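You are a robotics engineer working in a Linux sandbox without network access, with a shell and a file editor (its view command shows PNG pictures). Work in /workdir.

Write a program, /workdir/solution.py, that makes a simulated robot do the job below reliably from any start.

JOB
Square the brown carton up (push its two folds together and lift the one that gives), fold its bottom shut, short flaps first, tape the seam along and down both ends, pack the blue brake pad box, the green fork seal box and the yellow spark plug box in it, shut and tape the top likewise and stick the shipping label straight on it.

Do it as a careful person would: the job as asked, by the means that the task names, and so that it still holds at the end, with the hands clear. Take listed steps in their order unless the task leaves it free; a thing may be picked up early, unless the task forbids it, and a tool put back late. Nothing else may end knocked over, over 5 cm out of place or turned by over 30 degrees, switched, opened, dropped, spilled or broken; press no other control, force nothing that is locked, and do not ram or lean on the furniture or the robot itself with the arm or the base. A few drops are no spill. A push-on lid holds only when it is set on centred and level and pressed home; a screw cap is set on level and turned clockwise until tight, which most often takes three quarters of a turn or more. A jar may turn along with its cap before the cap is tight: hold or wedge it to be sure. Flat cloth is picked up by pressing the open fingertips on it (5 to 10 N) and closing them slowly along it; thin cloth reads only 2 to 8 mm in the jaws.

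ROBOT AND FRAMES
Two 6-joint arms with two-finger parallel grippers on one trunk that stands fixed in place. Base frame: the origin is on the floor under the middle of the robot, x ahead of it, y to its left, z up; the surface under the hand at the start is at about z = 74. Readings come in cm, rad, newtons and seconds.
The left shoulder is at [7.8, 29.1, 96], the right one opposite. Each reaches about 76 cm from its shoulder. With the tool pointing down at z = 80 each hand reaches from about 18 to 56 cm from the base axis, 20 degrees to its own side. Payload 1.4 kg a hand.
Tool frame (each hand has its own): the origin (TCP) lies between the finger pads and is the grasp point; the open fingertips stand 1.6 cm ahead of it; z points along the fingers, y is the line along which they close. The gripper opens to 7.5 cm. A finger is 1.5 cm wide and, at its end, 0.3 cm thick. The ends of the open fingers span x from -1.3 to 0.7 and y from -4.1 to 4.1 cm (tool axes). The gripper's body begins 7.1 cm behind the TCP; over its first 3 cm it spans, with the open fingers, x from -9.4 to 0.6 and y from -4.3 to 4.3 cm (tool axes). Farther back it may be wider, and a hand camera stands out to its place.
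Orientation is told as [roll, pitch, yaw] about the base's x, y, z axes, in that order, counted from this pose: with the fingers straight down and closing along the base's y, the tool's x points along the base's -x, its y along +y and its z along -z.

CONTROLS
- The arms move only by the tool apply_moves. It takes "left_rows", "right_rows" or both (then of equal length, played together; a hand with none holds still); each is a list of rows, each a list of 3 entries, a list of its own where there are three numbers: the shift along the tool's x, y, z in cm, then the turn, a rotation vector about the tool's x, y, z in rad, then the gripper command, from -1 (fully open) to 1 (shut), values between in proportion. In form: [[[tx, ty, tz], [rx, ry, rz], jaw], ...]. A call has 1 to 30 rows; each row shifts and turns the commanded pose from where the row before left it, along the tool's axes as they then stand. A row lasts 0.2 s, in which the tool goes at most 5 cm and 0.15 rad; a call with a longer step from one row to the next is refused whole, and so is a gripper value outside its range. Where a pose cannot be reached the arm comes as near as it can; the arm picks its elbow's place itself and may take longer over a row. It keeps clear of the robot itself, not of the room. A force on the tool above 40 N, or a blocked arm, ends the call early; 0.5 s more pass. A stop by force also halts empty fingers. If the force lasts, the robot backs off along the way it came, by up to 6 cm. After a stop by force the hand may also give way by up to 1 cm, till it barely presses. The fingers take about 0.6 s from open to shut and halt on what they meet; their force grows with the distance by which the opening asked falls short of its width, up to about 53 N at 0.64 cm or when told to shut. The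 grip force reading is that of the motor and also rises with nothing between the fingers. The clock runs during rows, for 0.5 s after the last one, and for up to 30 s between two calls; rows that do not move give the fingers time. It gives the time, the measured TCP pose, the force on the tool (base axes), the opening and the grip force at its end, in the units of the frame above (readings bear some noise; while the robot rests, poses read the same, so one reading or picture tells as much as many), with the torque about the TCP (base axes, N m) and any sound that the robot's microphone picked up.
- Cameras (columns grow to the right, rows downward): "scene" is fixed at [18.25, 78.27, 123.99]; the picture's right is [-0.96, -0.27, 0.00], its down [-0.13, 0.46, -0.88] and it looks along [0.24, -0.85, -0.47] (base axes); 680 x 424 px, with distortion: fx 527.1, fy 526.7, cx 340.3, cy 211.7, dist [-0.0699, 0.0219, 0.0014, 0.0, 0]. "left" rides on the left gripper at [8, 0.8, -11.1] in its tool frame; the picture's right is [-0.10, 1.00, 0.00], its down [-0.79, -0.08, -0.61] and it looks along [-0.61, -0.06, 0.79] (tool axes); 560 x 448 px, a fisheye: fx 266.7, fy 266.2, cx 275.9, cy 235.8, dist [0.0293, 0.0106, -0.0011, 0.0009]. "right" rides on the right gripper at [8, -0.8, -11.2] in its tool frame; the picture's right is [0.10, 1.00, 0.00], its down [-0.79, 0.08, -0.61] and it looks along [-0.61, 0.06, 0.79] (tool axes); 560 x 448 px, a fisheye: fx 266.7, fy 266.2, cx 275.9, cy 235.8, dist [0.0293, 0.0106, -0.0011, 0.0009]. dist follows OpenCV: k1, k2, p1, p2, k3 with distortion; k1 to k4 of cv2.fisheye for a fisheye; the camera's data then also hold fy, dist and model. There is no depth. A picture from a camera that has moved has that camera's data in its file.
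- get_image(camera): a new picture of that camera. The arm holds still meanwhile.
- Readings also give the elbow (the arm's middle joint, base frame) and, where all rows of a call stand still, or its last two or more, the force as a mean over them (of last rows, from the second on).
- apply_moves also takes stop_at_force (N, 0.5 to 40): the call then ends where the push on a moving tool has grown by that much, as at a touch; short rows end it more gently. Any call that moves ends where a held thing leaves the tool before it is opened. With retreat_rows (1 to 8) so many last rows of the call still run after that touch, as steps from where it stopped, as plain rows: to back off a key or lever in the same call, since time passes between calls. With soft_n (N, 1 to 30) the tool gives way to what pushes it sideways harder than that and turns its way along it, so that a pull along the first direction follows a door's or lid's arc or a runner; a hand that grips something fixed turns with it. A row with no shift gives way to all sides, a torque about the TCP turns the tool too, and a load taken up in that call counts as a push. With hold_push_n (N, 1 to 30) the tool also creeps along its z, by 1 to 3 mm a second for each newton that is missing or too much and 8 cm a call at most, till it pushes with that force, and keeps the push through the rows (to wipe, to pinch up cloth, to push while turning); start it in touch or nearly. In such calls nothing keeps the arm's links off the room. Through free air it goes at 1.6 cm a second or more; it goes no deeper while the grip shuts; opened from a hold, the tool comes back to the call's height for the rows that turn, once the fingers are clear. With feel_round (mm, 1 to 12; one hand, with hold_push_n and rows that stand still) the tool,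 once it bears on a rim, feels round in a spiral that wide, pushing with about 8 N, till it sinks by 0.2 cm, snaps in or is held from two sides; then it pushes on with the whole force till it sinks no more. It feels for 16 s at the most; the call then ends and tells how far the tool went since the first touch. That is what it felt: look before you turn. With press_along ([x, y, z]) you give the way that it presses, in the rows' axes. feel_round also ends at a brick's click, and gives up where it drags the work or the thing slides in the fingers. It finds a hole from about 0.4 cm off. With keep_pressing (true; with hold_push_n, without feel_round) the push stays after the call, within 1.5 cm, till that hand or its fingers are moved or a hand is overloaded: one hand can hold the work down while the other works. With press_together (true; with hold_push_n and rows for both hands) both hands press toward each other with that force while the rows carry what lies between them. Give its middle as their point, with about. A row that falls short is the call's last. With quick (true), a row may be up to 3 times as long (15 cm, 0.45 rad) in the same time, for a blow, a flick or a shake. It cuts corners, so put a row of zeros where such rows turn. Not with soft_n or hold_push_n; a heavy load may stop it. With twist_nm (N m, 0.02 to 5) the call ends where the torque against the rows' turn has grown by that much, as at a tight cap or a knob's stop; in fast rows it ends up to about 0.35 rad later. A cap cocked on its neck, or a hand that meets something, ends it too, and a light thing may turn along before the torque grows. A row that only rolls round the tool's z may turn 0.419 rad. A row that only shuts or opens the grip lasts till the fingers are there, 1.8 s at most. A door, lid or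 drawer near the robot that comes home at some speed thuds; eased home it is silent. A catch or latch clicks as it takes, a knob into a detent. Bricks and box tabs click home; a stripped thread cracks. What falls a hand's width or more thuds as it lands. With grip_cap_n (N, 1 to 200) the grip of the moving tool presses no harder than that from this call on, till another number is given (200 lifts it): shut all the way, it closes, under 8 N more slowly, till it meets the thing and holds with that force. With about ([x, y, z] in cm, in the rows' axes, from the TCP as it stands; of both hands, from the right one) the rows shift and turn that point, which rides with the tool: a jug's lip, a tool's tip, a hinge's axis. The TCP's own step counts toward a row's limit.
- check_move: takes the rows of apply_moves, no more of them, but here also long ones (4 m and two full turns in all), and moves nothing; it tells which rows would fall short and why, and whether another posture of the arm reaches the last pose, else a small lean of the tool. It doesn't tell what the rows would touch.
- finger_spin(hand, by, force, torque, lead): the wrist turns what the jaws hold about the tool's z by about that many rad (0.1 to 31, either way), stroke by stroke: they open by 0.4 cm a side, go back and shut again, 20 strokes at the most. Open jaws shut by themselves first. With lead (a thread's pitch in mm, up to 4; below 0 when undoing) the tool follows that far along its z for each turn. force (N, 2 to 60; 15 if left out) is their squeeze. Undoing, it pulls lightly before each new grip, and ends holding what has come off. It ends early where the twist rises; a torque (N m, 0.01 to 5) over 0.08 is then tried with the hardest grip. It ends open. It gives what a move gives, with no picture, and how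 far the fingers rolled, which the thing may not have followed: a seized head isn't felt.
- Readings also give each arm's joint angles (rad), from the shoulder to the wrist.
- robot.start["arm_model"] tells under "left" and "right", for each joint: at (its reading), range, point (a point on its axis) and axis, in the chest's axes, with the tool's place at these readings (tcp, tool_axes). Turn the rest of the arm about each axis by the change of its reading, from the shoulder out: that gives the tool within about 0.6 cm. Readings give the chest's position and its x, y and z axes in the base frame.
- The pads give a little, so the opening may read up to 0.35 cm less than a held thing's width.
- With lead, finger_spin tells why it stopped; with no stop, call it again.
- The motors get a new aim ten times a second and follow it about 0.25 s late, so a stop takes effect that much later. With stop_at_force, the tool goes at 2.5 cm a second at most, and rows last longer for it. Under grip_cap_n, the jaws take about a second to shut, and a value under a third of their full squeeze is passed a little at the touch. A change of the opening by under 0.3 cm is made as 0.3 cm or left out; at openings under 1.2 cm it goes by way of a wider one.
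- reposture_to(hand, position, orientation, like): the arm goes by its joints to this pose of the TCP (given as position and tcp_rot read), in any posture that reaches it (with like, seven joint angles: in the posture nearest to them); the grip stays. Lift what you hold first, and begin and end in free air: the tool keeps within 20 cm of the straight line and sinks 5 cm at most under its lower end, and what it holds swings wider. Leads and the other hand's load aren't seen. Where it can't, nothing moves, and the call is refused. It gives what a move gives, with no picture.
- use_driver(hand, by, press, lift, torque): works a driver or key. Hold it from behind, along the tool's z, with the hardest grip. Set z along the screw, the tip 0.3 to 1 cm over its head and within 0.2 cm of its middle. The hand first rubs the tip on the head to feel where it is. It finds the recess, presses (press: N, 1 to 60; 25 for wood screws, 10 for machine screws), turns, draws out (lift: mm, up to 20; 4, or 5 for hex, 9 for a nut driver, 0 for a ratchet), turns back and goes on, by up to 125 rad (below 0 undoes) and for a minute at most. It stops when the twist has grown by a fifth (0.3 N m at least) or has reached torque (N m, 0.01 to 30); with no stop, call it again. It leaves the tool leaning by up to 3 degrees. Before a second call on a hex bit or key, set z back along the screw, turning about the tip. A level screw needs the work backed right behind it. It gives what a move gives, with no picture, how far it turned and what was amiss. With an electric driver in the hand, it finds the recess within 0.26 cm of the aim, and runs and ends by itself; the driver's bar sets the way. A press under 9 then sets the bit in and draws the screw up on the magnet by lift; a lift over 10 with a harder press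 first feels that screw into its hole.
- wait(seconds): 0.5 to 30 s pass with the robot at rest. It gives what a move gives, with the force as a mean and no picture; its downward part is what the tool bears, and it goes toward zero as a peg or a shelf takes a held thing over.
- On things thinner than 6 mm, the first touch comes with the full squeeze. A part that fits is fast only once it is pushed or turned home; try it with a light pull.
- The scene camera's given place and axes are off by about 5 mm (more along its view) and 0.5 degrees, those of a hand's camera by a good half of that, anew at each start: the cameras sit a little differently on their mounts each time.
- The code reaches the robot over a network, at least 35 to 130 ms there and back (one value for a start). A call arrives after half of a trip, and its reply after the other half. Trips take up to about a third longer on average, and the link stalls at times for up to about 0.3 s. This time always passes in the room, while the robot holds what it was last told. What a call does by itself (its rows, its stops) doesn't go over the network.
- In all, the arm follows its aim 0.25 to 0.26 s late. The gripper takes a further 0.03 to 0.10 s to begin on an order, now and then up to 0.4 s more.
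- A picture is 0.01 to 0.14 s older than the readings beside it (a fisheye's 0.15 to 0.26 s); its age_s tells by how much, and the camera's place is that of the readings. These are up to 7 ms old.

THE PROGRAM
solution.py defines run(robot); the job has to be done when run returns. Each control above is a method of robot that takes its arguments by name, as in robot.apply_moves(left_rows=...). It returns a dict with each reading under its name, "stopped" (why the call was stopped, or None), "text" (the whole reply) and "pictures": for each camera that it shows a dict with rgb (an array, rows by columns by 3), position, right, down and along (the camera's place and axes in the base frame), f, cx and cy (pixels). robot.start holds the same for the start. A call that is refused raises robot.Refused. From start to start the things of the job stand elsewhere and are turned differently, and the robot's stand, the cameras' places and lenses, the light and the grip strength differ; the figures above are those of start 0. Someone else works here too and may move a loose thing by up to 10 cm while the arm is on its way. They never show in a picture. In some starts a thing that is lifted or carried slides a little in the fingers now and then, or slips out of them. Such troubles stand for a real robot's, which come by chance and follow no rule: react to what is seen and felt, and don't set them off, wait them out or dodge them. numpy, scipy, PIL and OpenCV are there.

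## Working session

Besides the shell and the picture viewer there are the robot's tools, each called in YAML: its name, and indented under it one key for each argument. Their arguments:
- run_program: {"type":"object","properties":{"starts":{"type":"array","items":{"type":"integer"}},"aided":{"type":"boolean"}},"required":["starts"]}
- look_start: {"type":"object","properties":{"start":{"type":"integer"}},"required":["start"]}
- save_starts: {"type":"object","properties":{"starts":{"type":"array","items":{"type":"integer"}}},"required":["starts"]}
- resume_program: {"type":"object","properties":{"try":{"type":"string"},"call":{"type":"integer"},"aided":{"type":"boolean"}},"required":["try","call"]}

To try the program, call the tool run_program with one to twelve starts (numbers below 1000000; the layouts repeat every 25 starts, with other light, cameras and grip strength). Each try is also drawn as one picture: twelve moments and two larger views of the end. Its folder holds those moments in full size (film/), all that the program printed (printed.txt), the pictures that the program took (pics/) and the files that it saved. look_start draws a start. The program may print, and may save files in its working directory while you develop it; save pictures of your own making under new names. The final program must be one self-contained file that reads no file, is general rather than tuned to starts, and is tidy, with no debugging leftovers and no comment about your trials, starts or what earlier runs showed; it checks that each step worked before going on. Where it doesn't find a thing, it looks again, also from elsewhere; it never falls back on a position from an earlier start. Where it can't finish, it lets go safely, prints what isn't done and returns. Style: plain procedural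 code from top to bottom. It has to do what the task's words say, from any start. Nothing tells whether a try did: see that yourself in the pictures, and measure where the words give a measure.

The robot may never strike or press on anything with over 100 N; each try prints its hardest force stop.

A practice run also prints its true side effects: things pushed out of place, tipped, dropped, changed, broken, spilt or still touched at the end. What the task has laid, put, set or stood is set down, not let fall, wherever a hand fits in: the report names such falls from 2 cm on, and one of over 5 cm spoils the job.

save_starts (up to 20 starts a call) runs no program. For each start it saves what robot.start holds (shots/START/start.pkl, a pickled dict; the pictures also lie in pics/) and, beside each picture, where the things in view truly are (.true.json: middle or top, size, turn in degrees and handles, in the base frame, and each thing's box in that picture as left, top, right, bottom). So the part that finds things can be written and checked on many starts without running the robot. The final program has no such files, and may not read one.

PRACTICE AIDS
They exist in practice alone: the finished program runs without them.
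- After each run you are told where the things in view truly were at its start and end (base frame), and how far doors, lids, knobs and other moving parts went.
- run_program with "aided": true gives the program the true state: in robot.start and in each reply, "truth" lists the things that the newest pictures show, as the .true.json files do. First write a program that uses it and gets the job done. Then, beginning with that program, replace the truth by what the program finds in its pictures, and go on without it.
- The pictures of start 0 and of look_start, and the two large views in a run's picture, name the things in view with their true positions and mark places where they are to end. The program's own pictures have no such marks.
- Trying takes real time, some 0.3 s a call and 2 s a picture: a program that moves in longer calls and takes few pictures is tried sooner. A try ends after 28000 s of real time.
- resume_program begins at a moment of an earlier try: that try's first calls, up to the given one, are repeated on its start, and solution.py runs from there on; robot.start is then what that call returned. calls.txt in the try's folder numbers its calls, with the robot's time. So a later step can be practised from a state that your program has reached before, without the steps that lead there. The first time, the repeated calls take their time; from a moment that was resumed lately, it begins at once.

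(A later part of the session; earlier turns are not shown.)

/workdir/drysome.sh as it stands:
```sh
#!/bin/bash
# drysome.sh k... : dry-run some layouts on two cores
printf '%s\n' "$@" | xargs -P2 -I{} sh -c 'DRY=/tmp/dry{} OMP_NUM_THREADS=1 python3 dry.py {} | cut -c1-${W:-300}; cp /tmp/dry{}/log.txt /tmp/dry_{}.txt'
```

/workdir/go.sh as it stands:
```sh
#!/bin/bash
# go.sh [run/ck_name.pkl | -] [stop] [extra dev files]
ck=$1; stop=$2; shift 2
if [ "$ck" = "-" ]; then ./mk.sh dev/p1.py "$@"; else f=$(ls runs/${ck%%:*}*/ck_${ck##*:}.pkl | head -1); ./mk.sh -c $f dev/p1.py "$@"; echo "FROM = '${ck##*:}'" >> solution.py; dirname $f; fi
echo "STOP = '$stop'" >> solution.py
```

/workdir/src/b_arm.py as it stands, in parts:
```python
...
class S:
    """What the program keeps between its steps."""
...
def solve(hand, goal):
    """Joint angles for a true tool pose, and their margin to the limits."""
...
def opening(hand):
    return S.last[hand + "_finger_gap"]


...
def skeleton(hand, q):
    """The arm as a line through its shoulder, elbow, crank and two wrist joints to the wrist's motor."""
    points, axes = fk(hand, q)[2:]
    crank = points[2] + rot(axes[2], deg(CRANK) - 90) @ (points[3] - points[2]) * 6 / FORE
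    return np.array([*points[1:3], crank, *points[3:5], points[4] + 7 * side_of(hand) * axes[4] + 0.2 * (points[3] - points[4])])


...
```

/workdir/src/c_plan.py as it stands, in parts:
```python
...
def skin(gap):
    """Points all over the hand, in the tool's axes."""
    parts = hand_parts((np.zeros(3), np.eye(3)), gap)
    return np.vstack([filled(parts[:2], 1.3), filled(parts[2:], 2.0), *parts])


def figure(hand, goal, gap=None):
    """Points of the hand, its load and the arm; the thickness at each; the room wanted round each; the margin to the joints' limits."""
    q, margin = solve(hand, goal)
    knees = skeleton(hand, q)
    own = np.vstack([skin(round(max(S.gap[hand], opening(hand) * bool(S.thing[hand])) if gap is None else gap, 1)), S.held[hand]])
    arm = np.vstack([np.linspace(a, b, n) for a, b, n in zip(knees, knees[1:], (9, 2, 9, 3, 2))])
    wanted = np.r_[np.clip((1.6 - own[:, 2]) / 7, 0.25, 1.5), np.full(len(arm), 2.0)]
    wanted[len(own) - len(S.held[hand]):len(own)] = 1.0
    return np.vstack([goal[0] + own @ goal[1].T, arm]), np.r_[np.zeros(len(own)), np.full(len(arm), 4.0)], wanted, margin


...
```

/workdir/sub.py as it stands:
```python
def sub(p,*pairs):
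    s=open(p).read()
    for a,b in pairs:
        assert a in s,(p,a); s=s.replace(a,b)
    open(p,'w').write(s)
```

```bash
cd /workdir && cat src/b_arm.py
```

```text
# ---------------------------------------------------------------- the arms

LIMITS = np.array([[-2.583, 3.019], [-1.536, 2.059], [0.035, 3.054], [-1.536, 1.536], [0.035, 3.107], [-2.059, 2.059]])
UPPER, FORE, CRANK = 26.4, math.hypot(24.5, 6.0), math.atan2(6.0, 24.5)
STIFFNESS = vec(80, 80, 80, 10, 10, 10)                     # of the motors, N m per rad
FLEX = np.radians([0.05, 0.045, 0.08, 0.32, 0.6, 0.5])      # behind the motors, rad per N m
BACKLASH = np.radians([0.16, 0.08, 0.04, 0.03, 0.08, 0.09])
SAG = np.radians([0, -0.1, -0.2, 0, 0, 0])
TIP = vec(-0.2, 0, 1.6)
OPEN = 7.5


class S:
    """What the program keeps between its steps."""
    robot = last = None
    cal = {}    # per camera: errors of the arm's base (6), its joints (6) and the camera's mount (6)
    cmd = {}    # pose last commanded, as the motors count it
    aim = {}    # true pose last wanted
    lag = {}    # side of each joint's friction band, -1 to 1
    trim = {}   # joint offsets that make up for what is left of the sag
    push = {}   # force that the hand is to exert, and where (tool axes)
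    load = {}   # weight that the hand carries, and where (tool axes)
    gap = {}    # opening last asked for
    held = {}   # points of what the hand carries (tool axes)
    thing = {}  # name of what the hand carries
    room = {}   # blocks of each thing to keep clear of
    white = {}  # tint of the bench in each camera
    eye = {}    # a picture by each hand's camera, for planning where to look from
    spot = {}   # x, y and heading of each loose thing where it was last seen or set down
    size = {}   # length, width and height of each box as it lies
    heard = []  # sounds since the list was last emptied
    grip = None             # where and how the carried thing is held
    place = shape = None    # the carton's pose; its corner angle and the angles of its lower and upper flaps


def side_of(hand):
    return 1 if hand == "left" else -1


def fk(hand, q):
    """Tool pose as the motors count it, and the six joints' points and axes."""
    s = side_of(hand)
    p, R, points, axes = vec(6, 30 * s, 96), np.eye(3), [], []
    for axis, angle, link in zip((-s * EZ, EY, EY, EY, s * EX, s * EZ), np.degrees(q) - (0, 0, 90, 90, 90, 0),
                                 ((2, 0, 0), (0, 0, UPPER), (24.5, 0, 6), (0, 0, -7.4), (0, 0, 0), (-4.4, 0, -16.63))):
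        points.append(p)
        axes.append(R @ axis)
        R = R @ turn(axis * angle)
        p = p + R @ link
    return p, R @ DOWN, np.array(points), np.array(axes)


def ik(hand, p, R):
    """Joint angles for a pose as the motors count it, and their margin to the limits (below 0: out of reach)."""
    s = side_of(hand)
    w = p - R @ vec(4.4, 0, 16.63) - vec(6, 30 * s, 96)
    yaw = math.atan2(w[1], w[0])
    M = rot(EZ, -deg(yaw)) @ R @ DOWN
    pitch, side, roll = math.atan2(M[0, 2], M[2, 2]), -math.asin(np.clip(M[1, 2], -1, 1)), math.atan2(M[1, 0], M[1, 1])
    r, h = math.hypot(w[0], w[1]) - 2 + 7.4 * math.sin(pitch), w[2] + 7.4 * math.cos(pitch)
    d = math.hypot(r, h)
    bend = math.acos(np.clip((d * d - UPPER**2 - FORE**2) / (2 * UPPER * FORE), -1, 1))
    lift = math.atan2(r, h) - math.atan2(FORE * math.sin(bend), UPPER + FORE * math.cos(bend))
    q = vec(-s * yaw, lift, bend + CRANK, pitch - lift - bend - CRANK + math.pi, math.pi / 2 + s * side, s * roll)
    return q, min(np.min(q - LIMITS[:, 0]), np.min(LIMITS[:, 1] - q), (UPPER + FORE - d) / 10, (math.hypot(w[0], w[1]) - 3) / 15)


def torques(hand, q, force, point):
    """Joint torques (N m) of a force at a point of the tool."""
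    p, R, points, axes = fk(hand, q)
    return (np.cross(p + R @ point - points, force) * axes).sum(1) / 100


def weight(hand, q):
    """Joint torques (N m) of the arm's own weight."""
    p, R, points, axes = fk(hand, q)
    masses = [(1.47, points[1:3].mean(0), 2), (0.98, points[2:4].mean(0), 3), (0.47, points[3], 3),
              (0.4, points[4], 4), (0.8, p + R @ vec(-3, 0, -9), 6)]
    return sum((np.cross(c - points, -0.0981 * m * EZ) * axes).sum(1) * (np.arange(6) < n) for m, c, n in masses)


def friction(q):
    """How far each joint trails its aim; it grows with the weight that the joint bears."""
    fore, hand = math.sin(q[1] + q[2] - CRANK), math.sin(q[1] + q[2] + q[3] - math.pi)
    return np.radians([0.38, 0.3 + 0.11 * abs(6.2 * math.sin(q[1]) + 5.2 * fore - 1.1 * hand), 0.8, 0.6 + 0.5 * abs(hand), 0.75, 0.65])


def effort(hand, q, push=None):
    """Joint torques that the hand's push and its load call for."""
    force, point = S.push[hand] if push is None else push
    return torques(hand, q, force, point) + torques(hand, q, S.load[hand][0] * EZ, S.load[hand][1])


def bent(hand, q):
    """Motor angles plus the give of the parts behind the motors."""
    return q + FLEX * (weight(hand, q) - effort(hand, q)) - BACKLASH * S.lag[hand]


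def calibrated(hand, q, cal):
    """True tool pose for joint angles q."""
    p, R = fk(hand, q + np.radians(cal[6:12]))[:2]
    base, tilt = vec(6, 30 * side_of(hand), 96), turn(cal[3:6])
    return base + cal[:3] + tilt @ (p - base), tilt @ R


def solve(hand, goal):
    """Joint angles for a true tool pose, and their margin to the limits."""
    cal = S.cal[hand]
    base, tilt = vec(6, 30 * side_of(hand), 96), turn(cal[3:6])
    q, margin = ik(hand, base + tilt.T @ (goal[0] - cal[:3] - base), tilt.T @ goal[1])
    q = q - np.radians(cal[6:12])
    return q, min(margin, np.min(q - LIMITS[:, 0]), np.min(LIMITS[:, 1] - q))


def reading(hand, reply=None):
    reply = reply or S.last
    return np.array(reply[hand + "_position"], float), Rotation.from_euler("xyz", reply[hand + "_tcp_rot"]).as_matrix() @ DOWN


def joints(hand):
    return bent(hand, ik(hand, *reading(hand))[0])


def pose(hand):
    return calibrated(hand, joints(hand), S.cal[hand])


def where(hand, point=TIP):
    p, R = pose(hand)
    return p + R @ point


def opening(hand):
    return S.last[hand + "_finger_gap"]


def hand_parts(goal, gap):
    """The hand as convex sets of points: two fingers, the body, the wrist and the camera."""
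    def cuts(*rows):
        return np.array([(x, y, z) for z, xs, ys in rows for x in xs for y in ys], float)
    g, w = gap / 2, 5.9 - 0.15 * gap
    finger = cuts((1.6, (-1.0, 0.6), (g, g + 0.3)), (-1, (-2.6, 0.7), (g, g + 0.75)), (-6.6, (-8.0, 0.7), (g, g + 2.6)))
    parts = [finger, finger * (1, -1, 1), cuts((-7.1, (-9.4, 0.6), (-w, w)), (-10.1, (-9.4, 0.6), (-w, w))),
             cuts((-10, (-7.4, -1.4), (-3, 3)), (-19.5, (-7.4, -1.4), (-3, 3))),
             cuts((-9.8, (7.3, 10.5), (-2.3, 2.3)), (-13.5, (-1.4, 10.5), (-2.3, 2.3)))]
    return [goal[0] + part @ goal[1].T for part in parts]


def skeleton(hand, q):
    """The arm as a line through its shoulder, elbow, crank and two wrist joints to the wrist's motor."""
    points, axes = fk(hand, q)[2:]
    crank = points[2] + rot(axes[2], deg(CRANK) - 90) @ (points[3] - points[2]) * 6 / FORE
    return np.array([*points[1:3], crank, *points[3:5], points[4] + 7 * side_of(hand) * axes[4] + 0.2 * (points[3] - points[4])])


def arm_parts(hand):
    """The arm's links as convex sets of points."""
    points = skeleton(hand, joints(hand) + np.radians(S.cal[hand][6:12])) + S.cal[hand][:3]
    ball = 4.6 * np.vstack([np.eye(3), -np.eye(3), unit(np.array(np.meshgrid(*[(-1, 1)] * 3)).reshape(3, -1).T)])
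    return [np.vstack([a + ball, b + ball]) for a, b in zip(points, points[1:])]


# ---------------------------------------------------------------- moving

def resync(hand):
    """Take the measured pose as the commanded one, as the robot does when it is blocked."""
    S.lag[hand], S.trim[hand], S.push[hand] = np.zeros(6), np.zeros(6), (np.zeros(3), TIP)
    S.cmd[hand], S.aim[hand] = reading(hand), pose(hand)


def regain(hand):
    """Make the commanded pose known again after the arm has fallen short of it."""
    try:
        place, R = reading(hand)
        S.last = S.robot.reposture_to(hand=hand, position=S.last[hand + "_position"], orientation=S.last[hand + "_tcp_rot"])
        resync(hand)
        S.cmd[hand] = place, R
    except S.robot.Refused:
        resync(hand)


def carry(hand, name, points=np.zeros((0, 3)), load=(0.0, TIP)):
    S.thing[hand], S.held[hand], S.load[hand] = name, points, load


def begin(robot):
    S.robot, S.last = robot, robot.start
    S.cal["scene"] = np.zeros(18)
    for hand in HANDS:
        S.cal[hand] = np.r_[0, 0, 0, 0, -1.0, np.zeros(13)]
        S.gap[hand] = min(OPEN, opening(hand))
        carry(hand, None)
        resync(hand)


def commands(hand, path, push):
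    """Commanded poses for a path of true ones: each joint is aimed past its friction, sag and load."""
    before, (f0, point) = solve(hand, S.aim[hand])[0], S.push[hand]
    forces = push if np.ndim(push) == 2 else np.linspace(f0, f0 if push is None else push, len(path) + 1)[1:]
    solved = [solve(hand, goal) for goal in path]
    if min(margin for _, margin in solved) < 0.005:
        log("REACH", hand, *min(((q, m, g[0]) for (q, m), g in zip(solved, path)), key=lambda s: s[1]))
        raise Trouble(f"a place is out of the {hand} hand's reach")
    out = []
    for (q, _), force in zip(solved, forces):
        S.push[hand] = (force, point)
        S.lag[hand] = np.clip(S.lag[hand] + (q - before) / rad(0.25), -1, 1)
        S.trim[hand] = S.trim[hand] * np.exp(-np.abs(q - before) / rad(8))
        before = q
        c = 2 * q - bent(hand, q) + S.lag[hand] * friction(q) + SAG + S.trim[hand] + effort(hand, q) / STIFFNESS
        c = np.clip(c, LIMITS[:, 0] + 0.01, LIMITS[:, 1] - 0.01)
        c[2] = max(c[2], CRANK + 0.12)
        out.append(fk(hand, c)[:2])
    S.aim[hand] = path[-1]
    return out


def leading(hand, goal, force):
    """The pose to aim for so that the soft arm stands at goal and its fingertips exert a force."""
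    q = solve(hand, goal)[0]
    return calibrated(hand, q + torques(hand, q, force, TIP) * (1 / STIFFNESS + FLEX), S.cal[hand])


def bearable(hand, goal, force):
    """The force, cut down so that the arm does not count as blocked for trailing its aim at the end of a call."""
    return force * min(1, 7.5 / norm(leading(hand, goal, force)[0] - goal[0]))


def play(paths, push=None, gap=None, lenient=0, **options):
    """Run a path of true poses for one hand or both, going over to the given pushes and openings.
    If lenient, it goes on that many times after a stop that has left the hands on their way, pushing a little less."""
    push, gap = push or {}, gap or {}
    n = max(len(path) for path in paths.values())
    aims = {h: (path + [path[-1]] * n)[:n] for h, path in paths.items()}
    gaps = {h: np.linspace(S.gap[h], gap.get(h, S.gap[h]), n + 1)[1:] for h in paths}
    track = {h: [(S.cmd[h], S.aim[h], 0)] for h in paths}
    cmds = {h: commands(h, aims[h], push.get(h)) for h in paths}
    S.gap.update(gap)
    rows = {h: [] for h in paths}
    for i in range(n):
        k = max(steps(S.cmd[h], cmds[h][i], 4.85, 8.3) for h in paths)
        for h in paths:
            for q, Q in line(S.cmd[h], cmds[h][i], k):
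                p, R = S.cmd[h]
                t, w = (R.T @ (q - p)).round(2), np.radians(turn_of(R.T @ Q)).round(3)
                t, w = t * (norm(t) > 0.045), w * (norm(w) > 0.0025)
                rows[h].append([t.tolist(), w.tolist(), float(1 - 2 * gaps[h][i] / OPEN)])
                S.cmd[h] = (p + R @ t, R @ turn(np.degrees(w)))
                track[h].append((S.cmd[h], aims[h][i], i))
    for k in range(0, len(rows[h]), 30):
        S.last = S.robot.apply_moves(**{h + "_rows": r[k:k + 30] for h, r in rows.items()}, **options)
        log_reply()
        S.heard += re.findall(r"rip|snap|thud", "".join(re.findall(r"heard.*", S.last["text"])))
        if "out of reach" in S.last["text"]:
            for h in paths:
                regain(h)
            raise Trouble("an arm fell short of its way")
        if S.last["stopped"]:
            found = re.search(r"row (\d+)", S.last["stopped"])
            end, wanted = min(k + (int(found.group(1)) if found else 30), len(rows[h])), dict(S.push)
            for h in paths:
                if S.thing[h] and "left the tool" in S.last["stopped"]:
                    S.spot[S.thing[h]], lenient = vec(*where(h)[:2], 0), 0
                    carry(h, None)
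                if "measured one" in S.last["stopped"]:
                    resync(h)
                else:
                    S.cmd[h], S.aim[h], _ = min(track[h][k:end + 1], key=lambda t: norm(t[0][0] - reading(h)[0]))
            ahead = {h: aims[h][track[h][end][2]:] for h in paths}
            if not lenient or max(norm(pose(h)[0] - ahead[h][0][0]) for h in paths) > 2.5:
                raise Trouble("a move was " + S.last["stopped"])
            S.push.update({h: (0.85 * wanted[h][0], wanted[h][1]) for h in paths})
            return play({h: ahead[h] + ahead[h][-1:] for h in paths}, lenient=lenient - 1, **options)


def move(v=4.0, n=1, push=None, gap=None, lenient=0, **goals):
    """Go in a straight line, at v cm a row and in at least n rows."""
    n = max(n, *(steps(S.aim[h], goal, v, min(6.5, 2 + 2 * v)) for h, goal in goals.items()))
    play({h: line(S.aim[h], goal, n) for h, goal in goals.items()}, push, gap, lenient)


def swing(gap=None, **goals):
    """Go through free air by the joints."""
    ends = {h: (solve(h, S.aim[h])[0], solve(h, goal)[0]) for h, goal in goals.items()}
    n = max(int(np.abs(b - a).max() / 0.085) + 2 for a, b in ends.values())
    play({h: [calibrated(h, a + (b - a) * i / n, S.cal[h]) for i in range(1, n)] + [goals[h]] * 2
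          for h, (a, b) in ends.items()}, gap=gap)


def stay(*hands, n=3, push=None, gap=None, **options):
    play({h: [S.aim[h]] * n for h in hands}, push, gap, **options)


def settle(*hands, tol=0.15, rounds=3):
    """Trim away what the hands have fallen short of their aims."""
    for _ in range(rounds):
        todo = [h for h in hands if norm(pose(h)[0] - S.aim[h][0]) > tol or norm(turn_of(pose(h)[1].T @ S.aim[h][1])) > 6 * tol]
        if not todo:
            return
        for h in todo:
            short = solve(h, S.aim[h])[0] - joints(h)
            off = np.abs(short) > np.radians([0.12, 0.12, 0.15, 0.25, 0.25, 0.5])
            S.trim[h] = np.where(off & (S.lag[h] * np.sign(short) > 0.9), S.trim[h] + 0.8 * short, S.trim[h])
            S.lag[h] = np.where(off, np.sign(short), S.lag[h])
        stay(*todo, n=2)


def rest(seconds):
    S.last = S.robot.wait(seconds=seconds)


def miss(hand):
    """How far the point that pushes is from where it should be."""
    return where(hand, S.push[hand][1]) - within(S.aim[hand], *S.push[hand][1])


def shut(hand, force, thinnest, thickest):
    """Close the fingers; is something of this thickness between them?"""
    stay(hand, n=7, gap={hand: 0}, grip_cap_n=force)
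    stay(hand)
    return thinnest <= opening(hand) <= thickest
```

```bash
cd /workdir && cat src/i_label.py && cat dry_more.py && grep -n "hand on\|ways\|TROUBLE" /tmp/dry_2.txt | cut -c1-250 | head
```

```text
# ---------------------------------------------------------------- the label

PINCH = LABEL[0] / 2 - 1.4      # from the label's middle to the fingertips that hold it
SHEET = [(np.zeros(3), np.eye(3), vec(*LABEL, 0.02) / 2)]


def seek_label():
    x, y = S.spot["label"][:2]
    for how in ((12, 18, 0), (16, 24, 30), (16, 24, -30)):
        found = find_label([watch("left", corners(block((x - 9, x + 9), (y - 9, y + 9), (LABEL_HIGH, LABEL_HIGH))), *how)], around(x, y, 22))
        if found is not None:
            return note_label(found)
    raise Trouble("the label was not found on its feeder")


def pinching(label, by, droop, yaw):
    """The left hand's pose on a label's end: shifted, leaning down along the label, and turned from its length."""
    return at(within(label, *(by - PINCH * EX)), label[1] @ rot(EY, droop) @ tool(yaw, 90, -90), TIP)


def take_label():
    """Pinch the label's overhanging end with the left hand and peel it up off its feeder."""
    travel("right", PARK["right"])
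    seek_label()
    label, blocks = upright(*S.spot["label"], LABEL_HIGH), surroundings()
    pose_at = lambda x, back, up=0: pinching(label, vec(-back * cos(x[1]), -back * sin(x[1]), up), *x)
    peel = ((1, 1), (2.5, 3), (4, 6), (4, 10), (4, 15))
    x = decide("take the label", lambda x: (ease("left", pose_at(x, *a), blocks, 3.0, touching=True) for a in ((0, 0), (3.5, 0), *peel[2:])), (14, 0), (4, 14))
    approach("left", pose_at(x, 3.5), 3.0)
    move(v=0.7, left=pose_at(x, 0))
    settle("left")
    if not shut("left", 200, -0.5, 0.3):
        raise Trouble("the fingers do not close on the label")
    S.grip = x[1]
    carry("left", "label", vec(0, 0, 1.6) + np.array([(a, -b * 0.6, b) for a in (-4, 0, 4) for b in (3, 6, 8.5)]))
    play(dict(left=[goal for a, b in itertools.pairwise(((0, 0), *peel)) for goal in line(pose_at(x, *a), pose_at(x, *b), 5)])); lab('peeled')


def label_place():
    """The label's axes where it is to be: on the top, on the near side of the seam, with x toward the right end."""
    return world((vec(-2.8, 0, TOP), rot(EZ, -90)))


def laying(high, back, askew=(0, 0, 0)):
    """The left hand's pose while it lays the label, which it holds this far ahead, to the left and turned."""
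    return pinching(label_place(), vec(-back - askew[0], -askew[1], high), 20, S.grip - askew[2])


def sight_label():
    """See with the right hand's camera how the label hangs from the left hand."""
    tip, axes = within(label_place(), -PINCH, 0, 9), label_place()[1]

    def sheet(x):
        R = axes @ rot(EZ, x[2]) @ rot(EY, x[3])
        return carried((tip + axes @ (x[0], x[1], x[4]) + R @ (PINCH, 0, 0), R), SHEET)

    prior = vec(0, 0, 0, 30, 0)
    cam = watch("right", corners(*sheet(prior)), 4, 16)
    tip = where("left")
    x, shares = fit(lambda x: (sheet(x), [cam]), prior, prior, (0.6, 0.6, 6, 8, 0.3), [whiteness(cam)], (30, 20, 12, 7, 4, 3), 0.5)
    log("hanging", x, shares)
    if shares[0] < 0.3:
        carry("left", None)
        raise Trouble("the label is not in the fingers")
    return x[:3]


def dab(pose_at, along, force):
    move(v=1, right=pose_at(along, 1.5))
    move(v=0.5, right=pose_at(along), push=dict(right=bearable("right", pose_at(along), -force * EZ)), lenient=2); lab('dab')


def stick_label():
    """Lay the label on the top, hold it down with the right hand while the left lets go, and press it on all along."""
    if not S.thing["left"]:
        to_work()
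        take_label()
    approach("left", laying(9, 0))
    askew = sight_label()
    confirm(2.5, 0.8)
    blocks, beside = surroundings(), figure("left", laying(0.5, 0, askew), 1.2)
    pose_for = lambda x, along, high=0.0: fingertips(within(label_place(), along, 0, high), EZ, leaning(x), 3.0)
    judge = lambda x: (ease("right", pose_for(x, *a), blocks, 3.0, beside, True) for a in ((4.5, 0), (1, 0), (1, 3)))
    x = decide("press the label on", judge, (0, 0, heading(label_place()[1][:, 0])), (10, 10, 15))
    pose_at = functools.partial(pose_for, x)
    make_room("left", laying(0.5, 0, askew))
    move(v=1, left=laying(7, -3, askew))
    settle("left")
    play(dict(left=[laying(high, math.sqrt(9.9**2 - high**2) - 10, askew) for high in np.linspace(7, 0.5, 16)[1:]])); lab('laid')
    carry("left", None)
    approach("right", pose_at(4, 3), 3.0)
    for along, force in ((4, 8), (1, 14), (-1, 8), (-3, 8), (-4.8, 8), (2.5, 8), (4.8, 8)):
        dab(pose_at, along, force)
        if along == 1:
            stay("left", gap=dict(left=1.2))
            move(v=0.3, left=laying(0.7, 5, askew)); lab('off')
            lift_left()
        move(v=0.7, n=3, right=pose_at(along, 1.5), push=dict(right=np.zeros(3)))
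    move(v=2, right=pose_at(along, 6))


def check_label():
    middle, axes = label_place()
    cam = watch("right", corners(*carried(label_place(), SHEET)), 8, 18)
    x, share = refine([cam], [whiteness(cam)], SHEET, vec(*middle[:2], heading(axes[:, 0])), middle[2], (25, 15, 8, 5, 3, 3), 0.5)
    log("stuck", x - vec(*middle[:2], heading(axes[:, 0])), share)
    if share < 0.5 or abs(wrap(x[2] - heading(axes[:, 0]))) > 6:
        raise Trouble("the label is not seen to lie straight on the top")

def f_box2(cam, n, *a, **k): return (S.spot[n] if n in S.spot else vec(*named(n)['centre'][:2], named(n)['yaw'] % 180)), G['BOXES'][n][1]
_roll = G['roll']
def f_roll(*a, **k): _roll(*a, **k); return 3
_move = G['move']
def f_move(*a, **k): _move(*a, **k); S.heard.append('snap')
def f_sight(): G['watch']('right', G['corners'](*G['carried'](G['shifted'](G['label_place'](), 6 * G['EZ']), G['SHEET'])), 4, 16); return np.zeros(3)
def f_packed(n):
    for b, t in ((1, 0), (7, -60)): G['watch']('right', G['corners']((*G['world']((-2 * G['EZ'], np.eye(3))), vec(6.5, 10, 0))), b, 30, t)
    return S.spot[n][2] == 0
G.update(find_box=f_box2, roll=f_roll, move=f_move, check_grip=lambda: 0, is_packed=f_packed, sight_label=f_sight, check_label=lambda: 0, lab=lambda *a: 0)
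66:ways right {'left': ((np.float64(22.0), 0), 1.0), 'right': ((np.float64(29.806409039668164), 0), 0.9890503389300116)}
69:hand on [ 40.64 -33.35 -69.68] -1.000895408323933
70:TROUBLE there is no room to set the blue box down
72:hand on [ 40.64 -33.35 -69.68] -1.000895408323933
73:TROUBLE there is no room to set the blue box down
75:hand on [ 40.64 -33.35 -69.68] -1.000895408323933
76:TROUBLE there is no room to set the blue box down
79:hand on [ 40.64 -33.35 -69.68] -1.000895408323933
80:TROUBLE there is no room to set the blue box down
```

```bash
cd /workdir && cat src/g_tape.py
```

```text
# ---------------------------------------------------------------- the tape gun

# The gun is carried about in a grip from behind the handle, but taping needs the reverse grip.
HANDLE = vec(-19.5, 3.2, 0)
WORK_GRIP = (HANDLE, tool(180, -20))
ROLLER, GUN_HIGH = 1.15, TABLE + 2.9
END = LONG / 2 + BOARD + ROLLER
BEAR, NONE = 2.4, (0, 0, 0)


def gripping(gun, grip, up=0.0):
    return within(gun, *grip[0]) + up * EZ, gun[1] @ grip[1]


def in_tool(grip, points):
    return (points - grip[0]) @ grip[1]


def note_gun(x):
    S.spot["gun"], S.room["gun"] = x, carried(upright(*x, GUN_HIGH), GUN)


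def seek_gun(x, y):
    """Look for the gun round a place, from elsewhere if need be."""
    S.room.pop("gun", None)
    for turned, reach in ((0, 15), (30, 20), (-20, 24)):
        zone = corners(block((x - reach, x + reach), (y - 0.8 * reach, y + 0.8 * reach), (GUN_HIGH, GUN_HIGH)))
        found = find_gun([watch("right", zone, reach, 12 + reach, turned)], around(x, y, reach + 18))
        if found is not None:
            return note_gun(found)
    raise Trouble("the tape gun was not found")


def locate_gun():
    seek_gun(*within(upright(*S.spot["gun"], 0), -14, 5, 0)[:2])


def hold_gun(grip):
    S.grip = grip
    carry("right", "gun", in_tool(grip, filled([corners(b) for b in GUN], 2.0)), (4.5, in_tool(grip, vec(-13, 4.5, 0))))
    S.push["right"] = (S.push["right"][0], in_tool(grip, np.zeros(3)))


def take_gun(grip):
    approach("right", gripping(upright(*S.spot["gun"], GUN_HIGH), grip, 6), OPEN)
    cam = look("right")
    x, share = refine([cam], [hued(cam, RED, 17)], GUN_RED, S.spot["gun"], GUN_HIGH)
    log("gun again", x - S.spot["gun"], share)
    if share < 0.35:
        raise Trouble("the tape gun has moved")
    gun = upright(*x, GUN_HIGH)
    move(v=1, right=gripping(gun, grip))
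    settle("right")
    if not shut("right", 200, 1.5, 2.8):
        raise Trouble("the tape gun's handle is not between the fingers")
    del S.room["gun"]
    S.spot.setdefault("home", x)
    hold_gun(grip)
    move(v=1, right=gripping(gun, grip, 3)); th('gun', ['right'])


def check_grip():
    """See by its red hub how far the gun has slid in the fingers."""
    cam, (p, R) = look("right"), pose("right")
    Q = R @ S.grip[1].T
    build = lambda x: (carried((p - Q @ (S.grip[0] + (x[0], 0, x[1])), Q), GUN_RED[1:]), [cam])
    x, shares = fit(build, (0, 0), np.zeros(2), (1, 1), [hued(cam, RED, 17)], (40, 25, 12, 6, 4, 4), 0.4)
    log("grip", x, shares)
    if shares[0] > 0.3:
        hold_gun((S.grip[0] + (x[0], 0, x[1]), S.grip[1]))
    if opening("right") < 1.5 or shares[0] <= 0.3 or np.any(np.abs(S.grip[0] - HANDLE) > (2.5, 1, 0.9)):
        raise Trouble("the tape gun has slipped in the fingers")


def put_gun(x):
    gun, grip = upright(*x, GUN_HIGH), S.grip
    travel("right", gripping(gun, grip, 3))
    settle("right")
    S.push["right"] = (np.zeros(3), S.load["right"][1])
    move(v=0.5, right=gripping(gun, grip), push=dict(right=-5 * EZ)); th('put', ['right'])
    carry("right", None)
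    S.push["right"] = (np.zeros(3), TIP)
    stay("right", n=5, gap=dict(right=OPEN))
    move(v=2, right=gripping(gun, grip, 6))
    note_gun(x)


def move_gun(x):
    """Take the gun from behind and set it down at x, y and heading."""
    if not S.thing["right"]:
        locate_gun()
        grip, blocks = lambda p: (HANDLE - max(p[1], 0) * EX, tool(0, p[0])), surroundings("gun")
        ways = list(itertools.product((upright(*S.spot["gun"], GUN_HIGH), upright(*x, GUN_HIGH)), (6, 0)))
        take_gun(grip(decide("take the gun", lambda p: (ease("right", gripping(gun, grip(p), up), blocks, OPEN) for gun, up in ways), (20, 0), (12, 1))))
    put_gun(x)
    locate_gun()
    if norm(S.spot["gun"][:2] - x[:2]) > 3 or abs(wrap(S.spot["gun"][2] - x[2])) > 8:
        raise Trouble("the tape gun does not lie where it was put")


def gun_rest(flat):
    """A place for the gun out of the carton's way, where it can be taken in either grip."""
    base, blocks = lying(*flat, 2), surroundings("gun", "carton", "table")
    busy = [(within(base, 0, -18, 0), base[1], vec(14, 8, 9))] + [(*upright(*S.spot[k], TABLE), vec(17, 13, 9)) for k in ("work", "turning")]
    points = filled([corners(b) for b in GUN], 3.0)

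    def spot(x):
        return vec(*within(upright(*x, 0), *-HANDLE)[:2], x[2])

    def judge(x):
        gun = upright(*spot(x), GUN_HIGH)
        feet = gun[0] + corners(*GUN[:2]) @ gun[1].T
        yield min(feet[:, 0].min() - (flat[0] - 15), feet[:, 1].min() - (flat[1] - 63)) / 2
        yield clearance(gun[0] + points @ gun[1].T, busy + blocks).min() / 4
        for grip, up in itertools.product(((HANDLE, tool(0, 30)), WORK_GRIP), (0, 6)):
            yield ease("right", gripping(gun, grip, up), blocks, OPEN)

    return spot(decide("set the gun down", judge, (flat[0] - 11, flat[1] - 50, 30), (5, 5, 15)))


# ---------------------------------------------------------------- taping

def taping(along, high, lean):
    """The tool's pose with the roller's axis this far along the seam and this high over the carton's top."""
    u, v = -EZ * cos(lean) - EY * sin(lean), EZ * sin(lean) - EY * cos(lean)
    return world(gripping((along * EY + (TOP + high) * EZ, np.column_stack([u, v, np.cross(u, v)])), S.grip))


def roll(*legs, may_part=False):
    """Take the roller through legs (along, high, lean, force, rows). Where it presses, the left hand, if it is on the carton,
    bears down hard meanwhile. Gives the number of times that the tape was heard to pay out."""
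    path, forces = [S.aim["right"]], [S.push["right"][0]]
    for along, high, lean, force, n in legs:
        path += line(path[-1], taping(along, high, lean), n)
        forces += list(np.linspace(forces[-1], way(*force), n + 1)[1:])
    S.heard, light = [], S.push["left"][0]
    if np.any(light) and norm(forces, axis=1).max() > 3:
        hard = light * np.interp(range(len(path) + 7), (-1, 3, len(path) + 2, len(path) + 6), (1, BEAR, BEAR, 1))[:, None]
        play(dict(left=[S.aim["left"]], right=path[:1] * 3 + path + path[-1:] * 4),
             dict(left=hard, right=np.array(forces[:1] * 3 + forces + forces[-1:] * 4)), lenient=1)
    else:
        play(dict(right=path[1:]), dict(right=np.array(forces[1:])), lenient=1)
    G = world((np.zeros(3), np.eye(3)))[1]
    log('roll', legs[-1][:3], G.T @ miss("right"), np.round(G.T @ S.last['right_contact_force']), G.T @ miss("left"), truth().get('brown carton', {}).get('centre'), trail('left'))
    if "snap" in S.heard and not may_part:
        raise Trouble("the tape parted too soon")
    return S.heard.count("rip")


def tape_end(side, lean, start, stop):
    """Roll the tape onto an end wall between two depths, and note by the roller where the wall then stands."""
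    for force in (5.5, 7):
        roll((side * (END + 0.8), -start, lean, NONE, 4))
        settle("right")
        push, along = vec(0, -side * force, 0), side * END
        taken = roll((along, -start, lean, NONE, 2), (along, -start, lean, push, 3), (along, -stop, lean, push, 10), (along, -stop, lean, 2.2 * unit(push), 3), may_part=True)
        note_carton(shifted(S.place, way(0, miss("right") @ way(0, 1, 0), 0)), S.shape)
        roll((along + side * 0.8, -stop, lean, NONE, 4), may_part=True)
        if taken:
            return
    raise Trouble("the tape does not take on an end of the carton")


def press_shut():
    """Press both long flaps down with the left hand astride the seam."""
    pose_at = lambda x, high: world(at(vec(0, 5, TOP + high), tool(-90, x[0]), TIP))
    blocks = surroundings("carton") + carton_with({FAR: 90, NEAR: 90})
    x = decide("press the flaps shut", lambda x: (ease("left", pose_at(x, high), blocks, OPEN, touching=True) for high in (0, 7)), (25,), (8,))
    approach("left", pose_at(x, 7), OPEN)
    confirm()
    move(v=1, left=pose_at(x, 3.8))
    force = bearable("left", pose_at(x, 0), -9 * EZ)
    move(v=0.4, left=pose_at(x, 1.5), gap=dict(left=6), push=dict(left=0.8 * force), lenient=2); th('p2', ['left'])
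    move(v=0.4, left=pose_at(x, 0), gap=dict(left=4.5), push=dict(left=force), lenient=2); th('p3', ['left']); log('force', force)


def lift_left():
    stay("left", push=dict(left=np.zeros(3)))
    move(v=1, left=shifted(S.aim["left"], 4 * EZ - S.aim["left"][1][:, 2]))
    travel("left", PARK["left"])


def steady(tail, lean):
    """Bear on the top beyond the seam with the flanks of the left fingers, leaving the left end free for the gun."""
    pose_at = lambda x, high=0: fingertips(world((vec(x[2], x[3], TOP + high), np.eye(3)))[0], EZ, tool(x[0], x[1]), 2.5)
    guns = [figure("right", taping(*a, lean)) for a in ((END + 1, -tail), (END + 1, ROLLER + 0.6), (END, -1), (9, ROLLER))]
    blocks = surroundings()

    def judge(x):
        yield (6.4 - x[2]) / 0.8
        yield (9.5 - x[3]) / 2
        yield (x[1] - 62) / 10
        for gun in guns:
            yield ease("left", pose_at(x), blocks, 2.5, gun, True)
            yield ease("left", leading("left", pose_at(x), -8 * BEAR * EZ), ROBOT, 2.5, [part[gun[2] != 1] for part in gun[:2]])
        yield ease("left", pose_at(x, 4), blocks, 2.5, mate("left"), True)

    x = decide("steady the carton", judge, (heading(way(0, -1, 0)) - 35, 76, 5.3, 7), (20, 8, 1, 3))
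    approach("left", pose_at(x, 4), 2.5)
    confirm(2.5)
    move(v=0.5, left=pose_at(x), push=dict(left=bearable("left", pose_at(x), -9 * EZ)), lenient=2); th('steady')


def tape(tail, lean=45):
    """Run the gun's roller up the right end, along the seam and down the left end, and pull away to part the tape."""
    if S.thing["right"]:
        put_gun(S.spot["rest"])
    to_work((FAR, NEAR))
    locate_gun()
    take_gun(WORK_GRIP)
    travel("right", taping(-END - 4, -tail, 0))
    press_shut()
    check_grip()
    tape_end(-1, 0, tail, 1.2); th('end', ['left'])
    if miss("left")[2] > 1.3:
        raise Trouble("the long flaps do not shut")
    roll((-END - 0.8, ROLLER + 0.8, 0, NONE, 5), (-10, ROLLER + 0.8, 0, NONE, 6))
    settle("right")
    down = (0, 0, -6)
    if roll((-10, ROLLER, 0, down, 4), (-2.5, ROLLER, 0, down, 13)) < 2:
        raise Trouble("the tape does not take on the seam")
    note_flaps({FAR: 90, NEAR: 90})
    lift_left()
    roll((4, ROLLER, 25, down, 13)); th('top')
    steady(tail, lean)
    check_grip()
    if not roll((10.2, ROLLER, lean, down, 13), (10.2, ROLLER + 0.7, lean, NONE, 3)):
        raise Trouble("the tape does not take on the seam")
    roll((END + 0.8, ROLLER + 0.7, lean, NONE, 6))
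    tape_end(1, lean, 1.2, tail + 0.3); th('end')
    lift_left()
    S.heard = []
    move(v=1, right=taping(END + 10, 1 - tail, lean)); th('cut')
    if "snap" not in S.heard:
        raise Trouble("the tape was not heard to part")
    put_gun(S.spot["rest"])
    survey((FAR, NEAR))
    if min(S.shape[2][FAR], S.shape[2][NEAR]) < 80:
        raise Trouble("the tape does not hold the flaps shut")
    note_flaps({FAR: 90, NEAR: 90})
```

```bash
cd /workdir && python3 - <<'E'
from sub import sub
sub('src/c_plan.py',
('''    """Points of the hand, its load and the arm; the thickness at each; the room wanted round each; the margin to the joints' limits."""
    q, margin = solve(hand, goal)
    knees = skeleton(hand, q)
    own = np.vstack([skin(round(max(S.gap[hand], opening(hand) * bool(S.thing[hand])) if gap is None else gap, 1)), S.held[hand]])
''','''    """Points of the arm and the hand (as it is, or empty at this opening); the thickness at each; the room wanted round each;
    the margin to the joints' limits."""
    q, margin = solve(hand, goal)
    knees = skeleton(hand, q)
    gap, held = (max(S.gap[hand], opening(hand) * bool(S.thing[hand])), S.held[hand]) if gap is None else (gap, S.held[hand][:0])
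    own = np.vstack([skin(round(gap, 1)), held])
'''),
("wanted[len(own) - len(S.held[hand]):len(own)] = 1.0","wanted[len(own) - len(held):len(own)] = 1.0"))
E
./go.sh - home >/dev/null; time W=300 ./drysome.sh 2 6 10 17 4 8
```

```text
2 ok 556 cpu 48 []
6 ok 553 cpu 55 ['decide clamp the carton [ 52.5   66.1  -14.89  20.14] 0.17']
10 ok 563 cpu 46 []
17 ok 557 cpu 45 []
8 ok 547 cpu 42 []
4 ok 562 cpu 51 []
real	2m26.789s
user	4m47.801s
sys	0m0.543s
```

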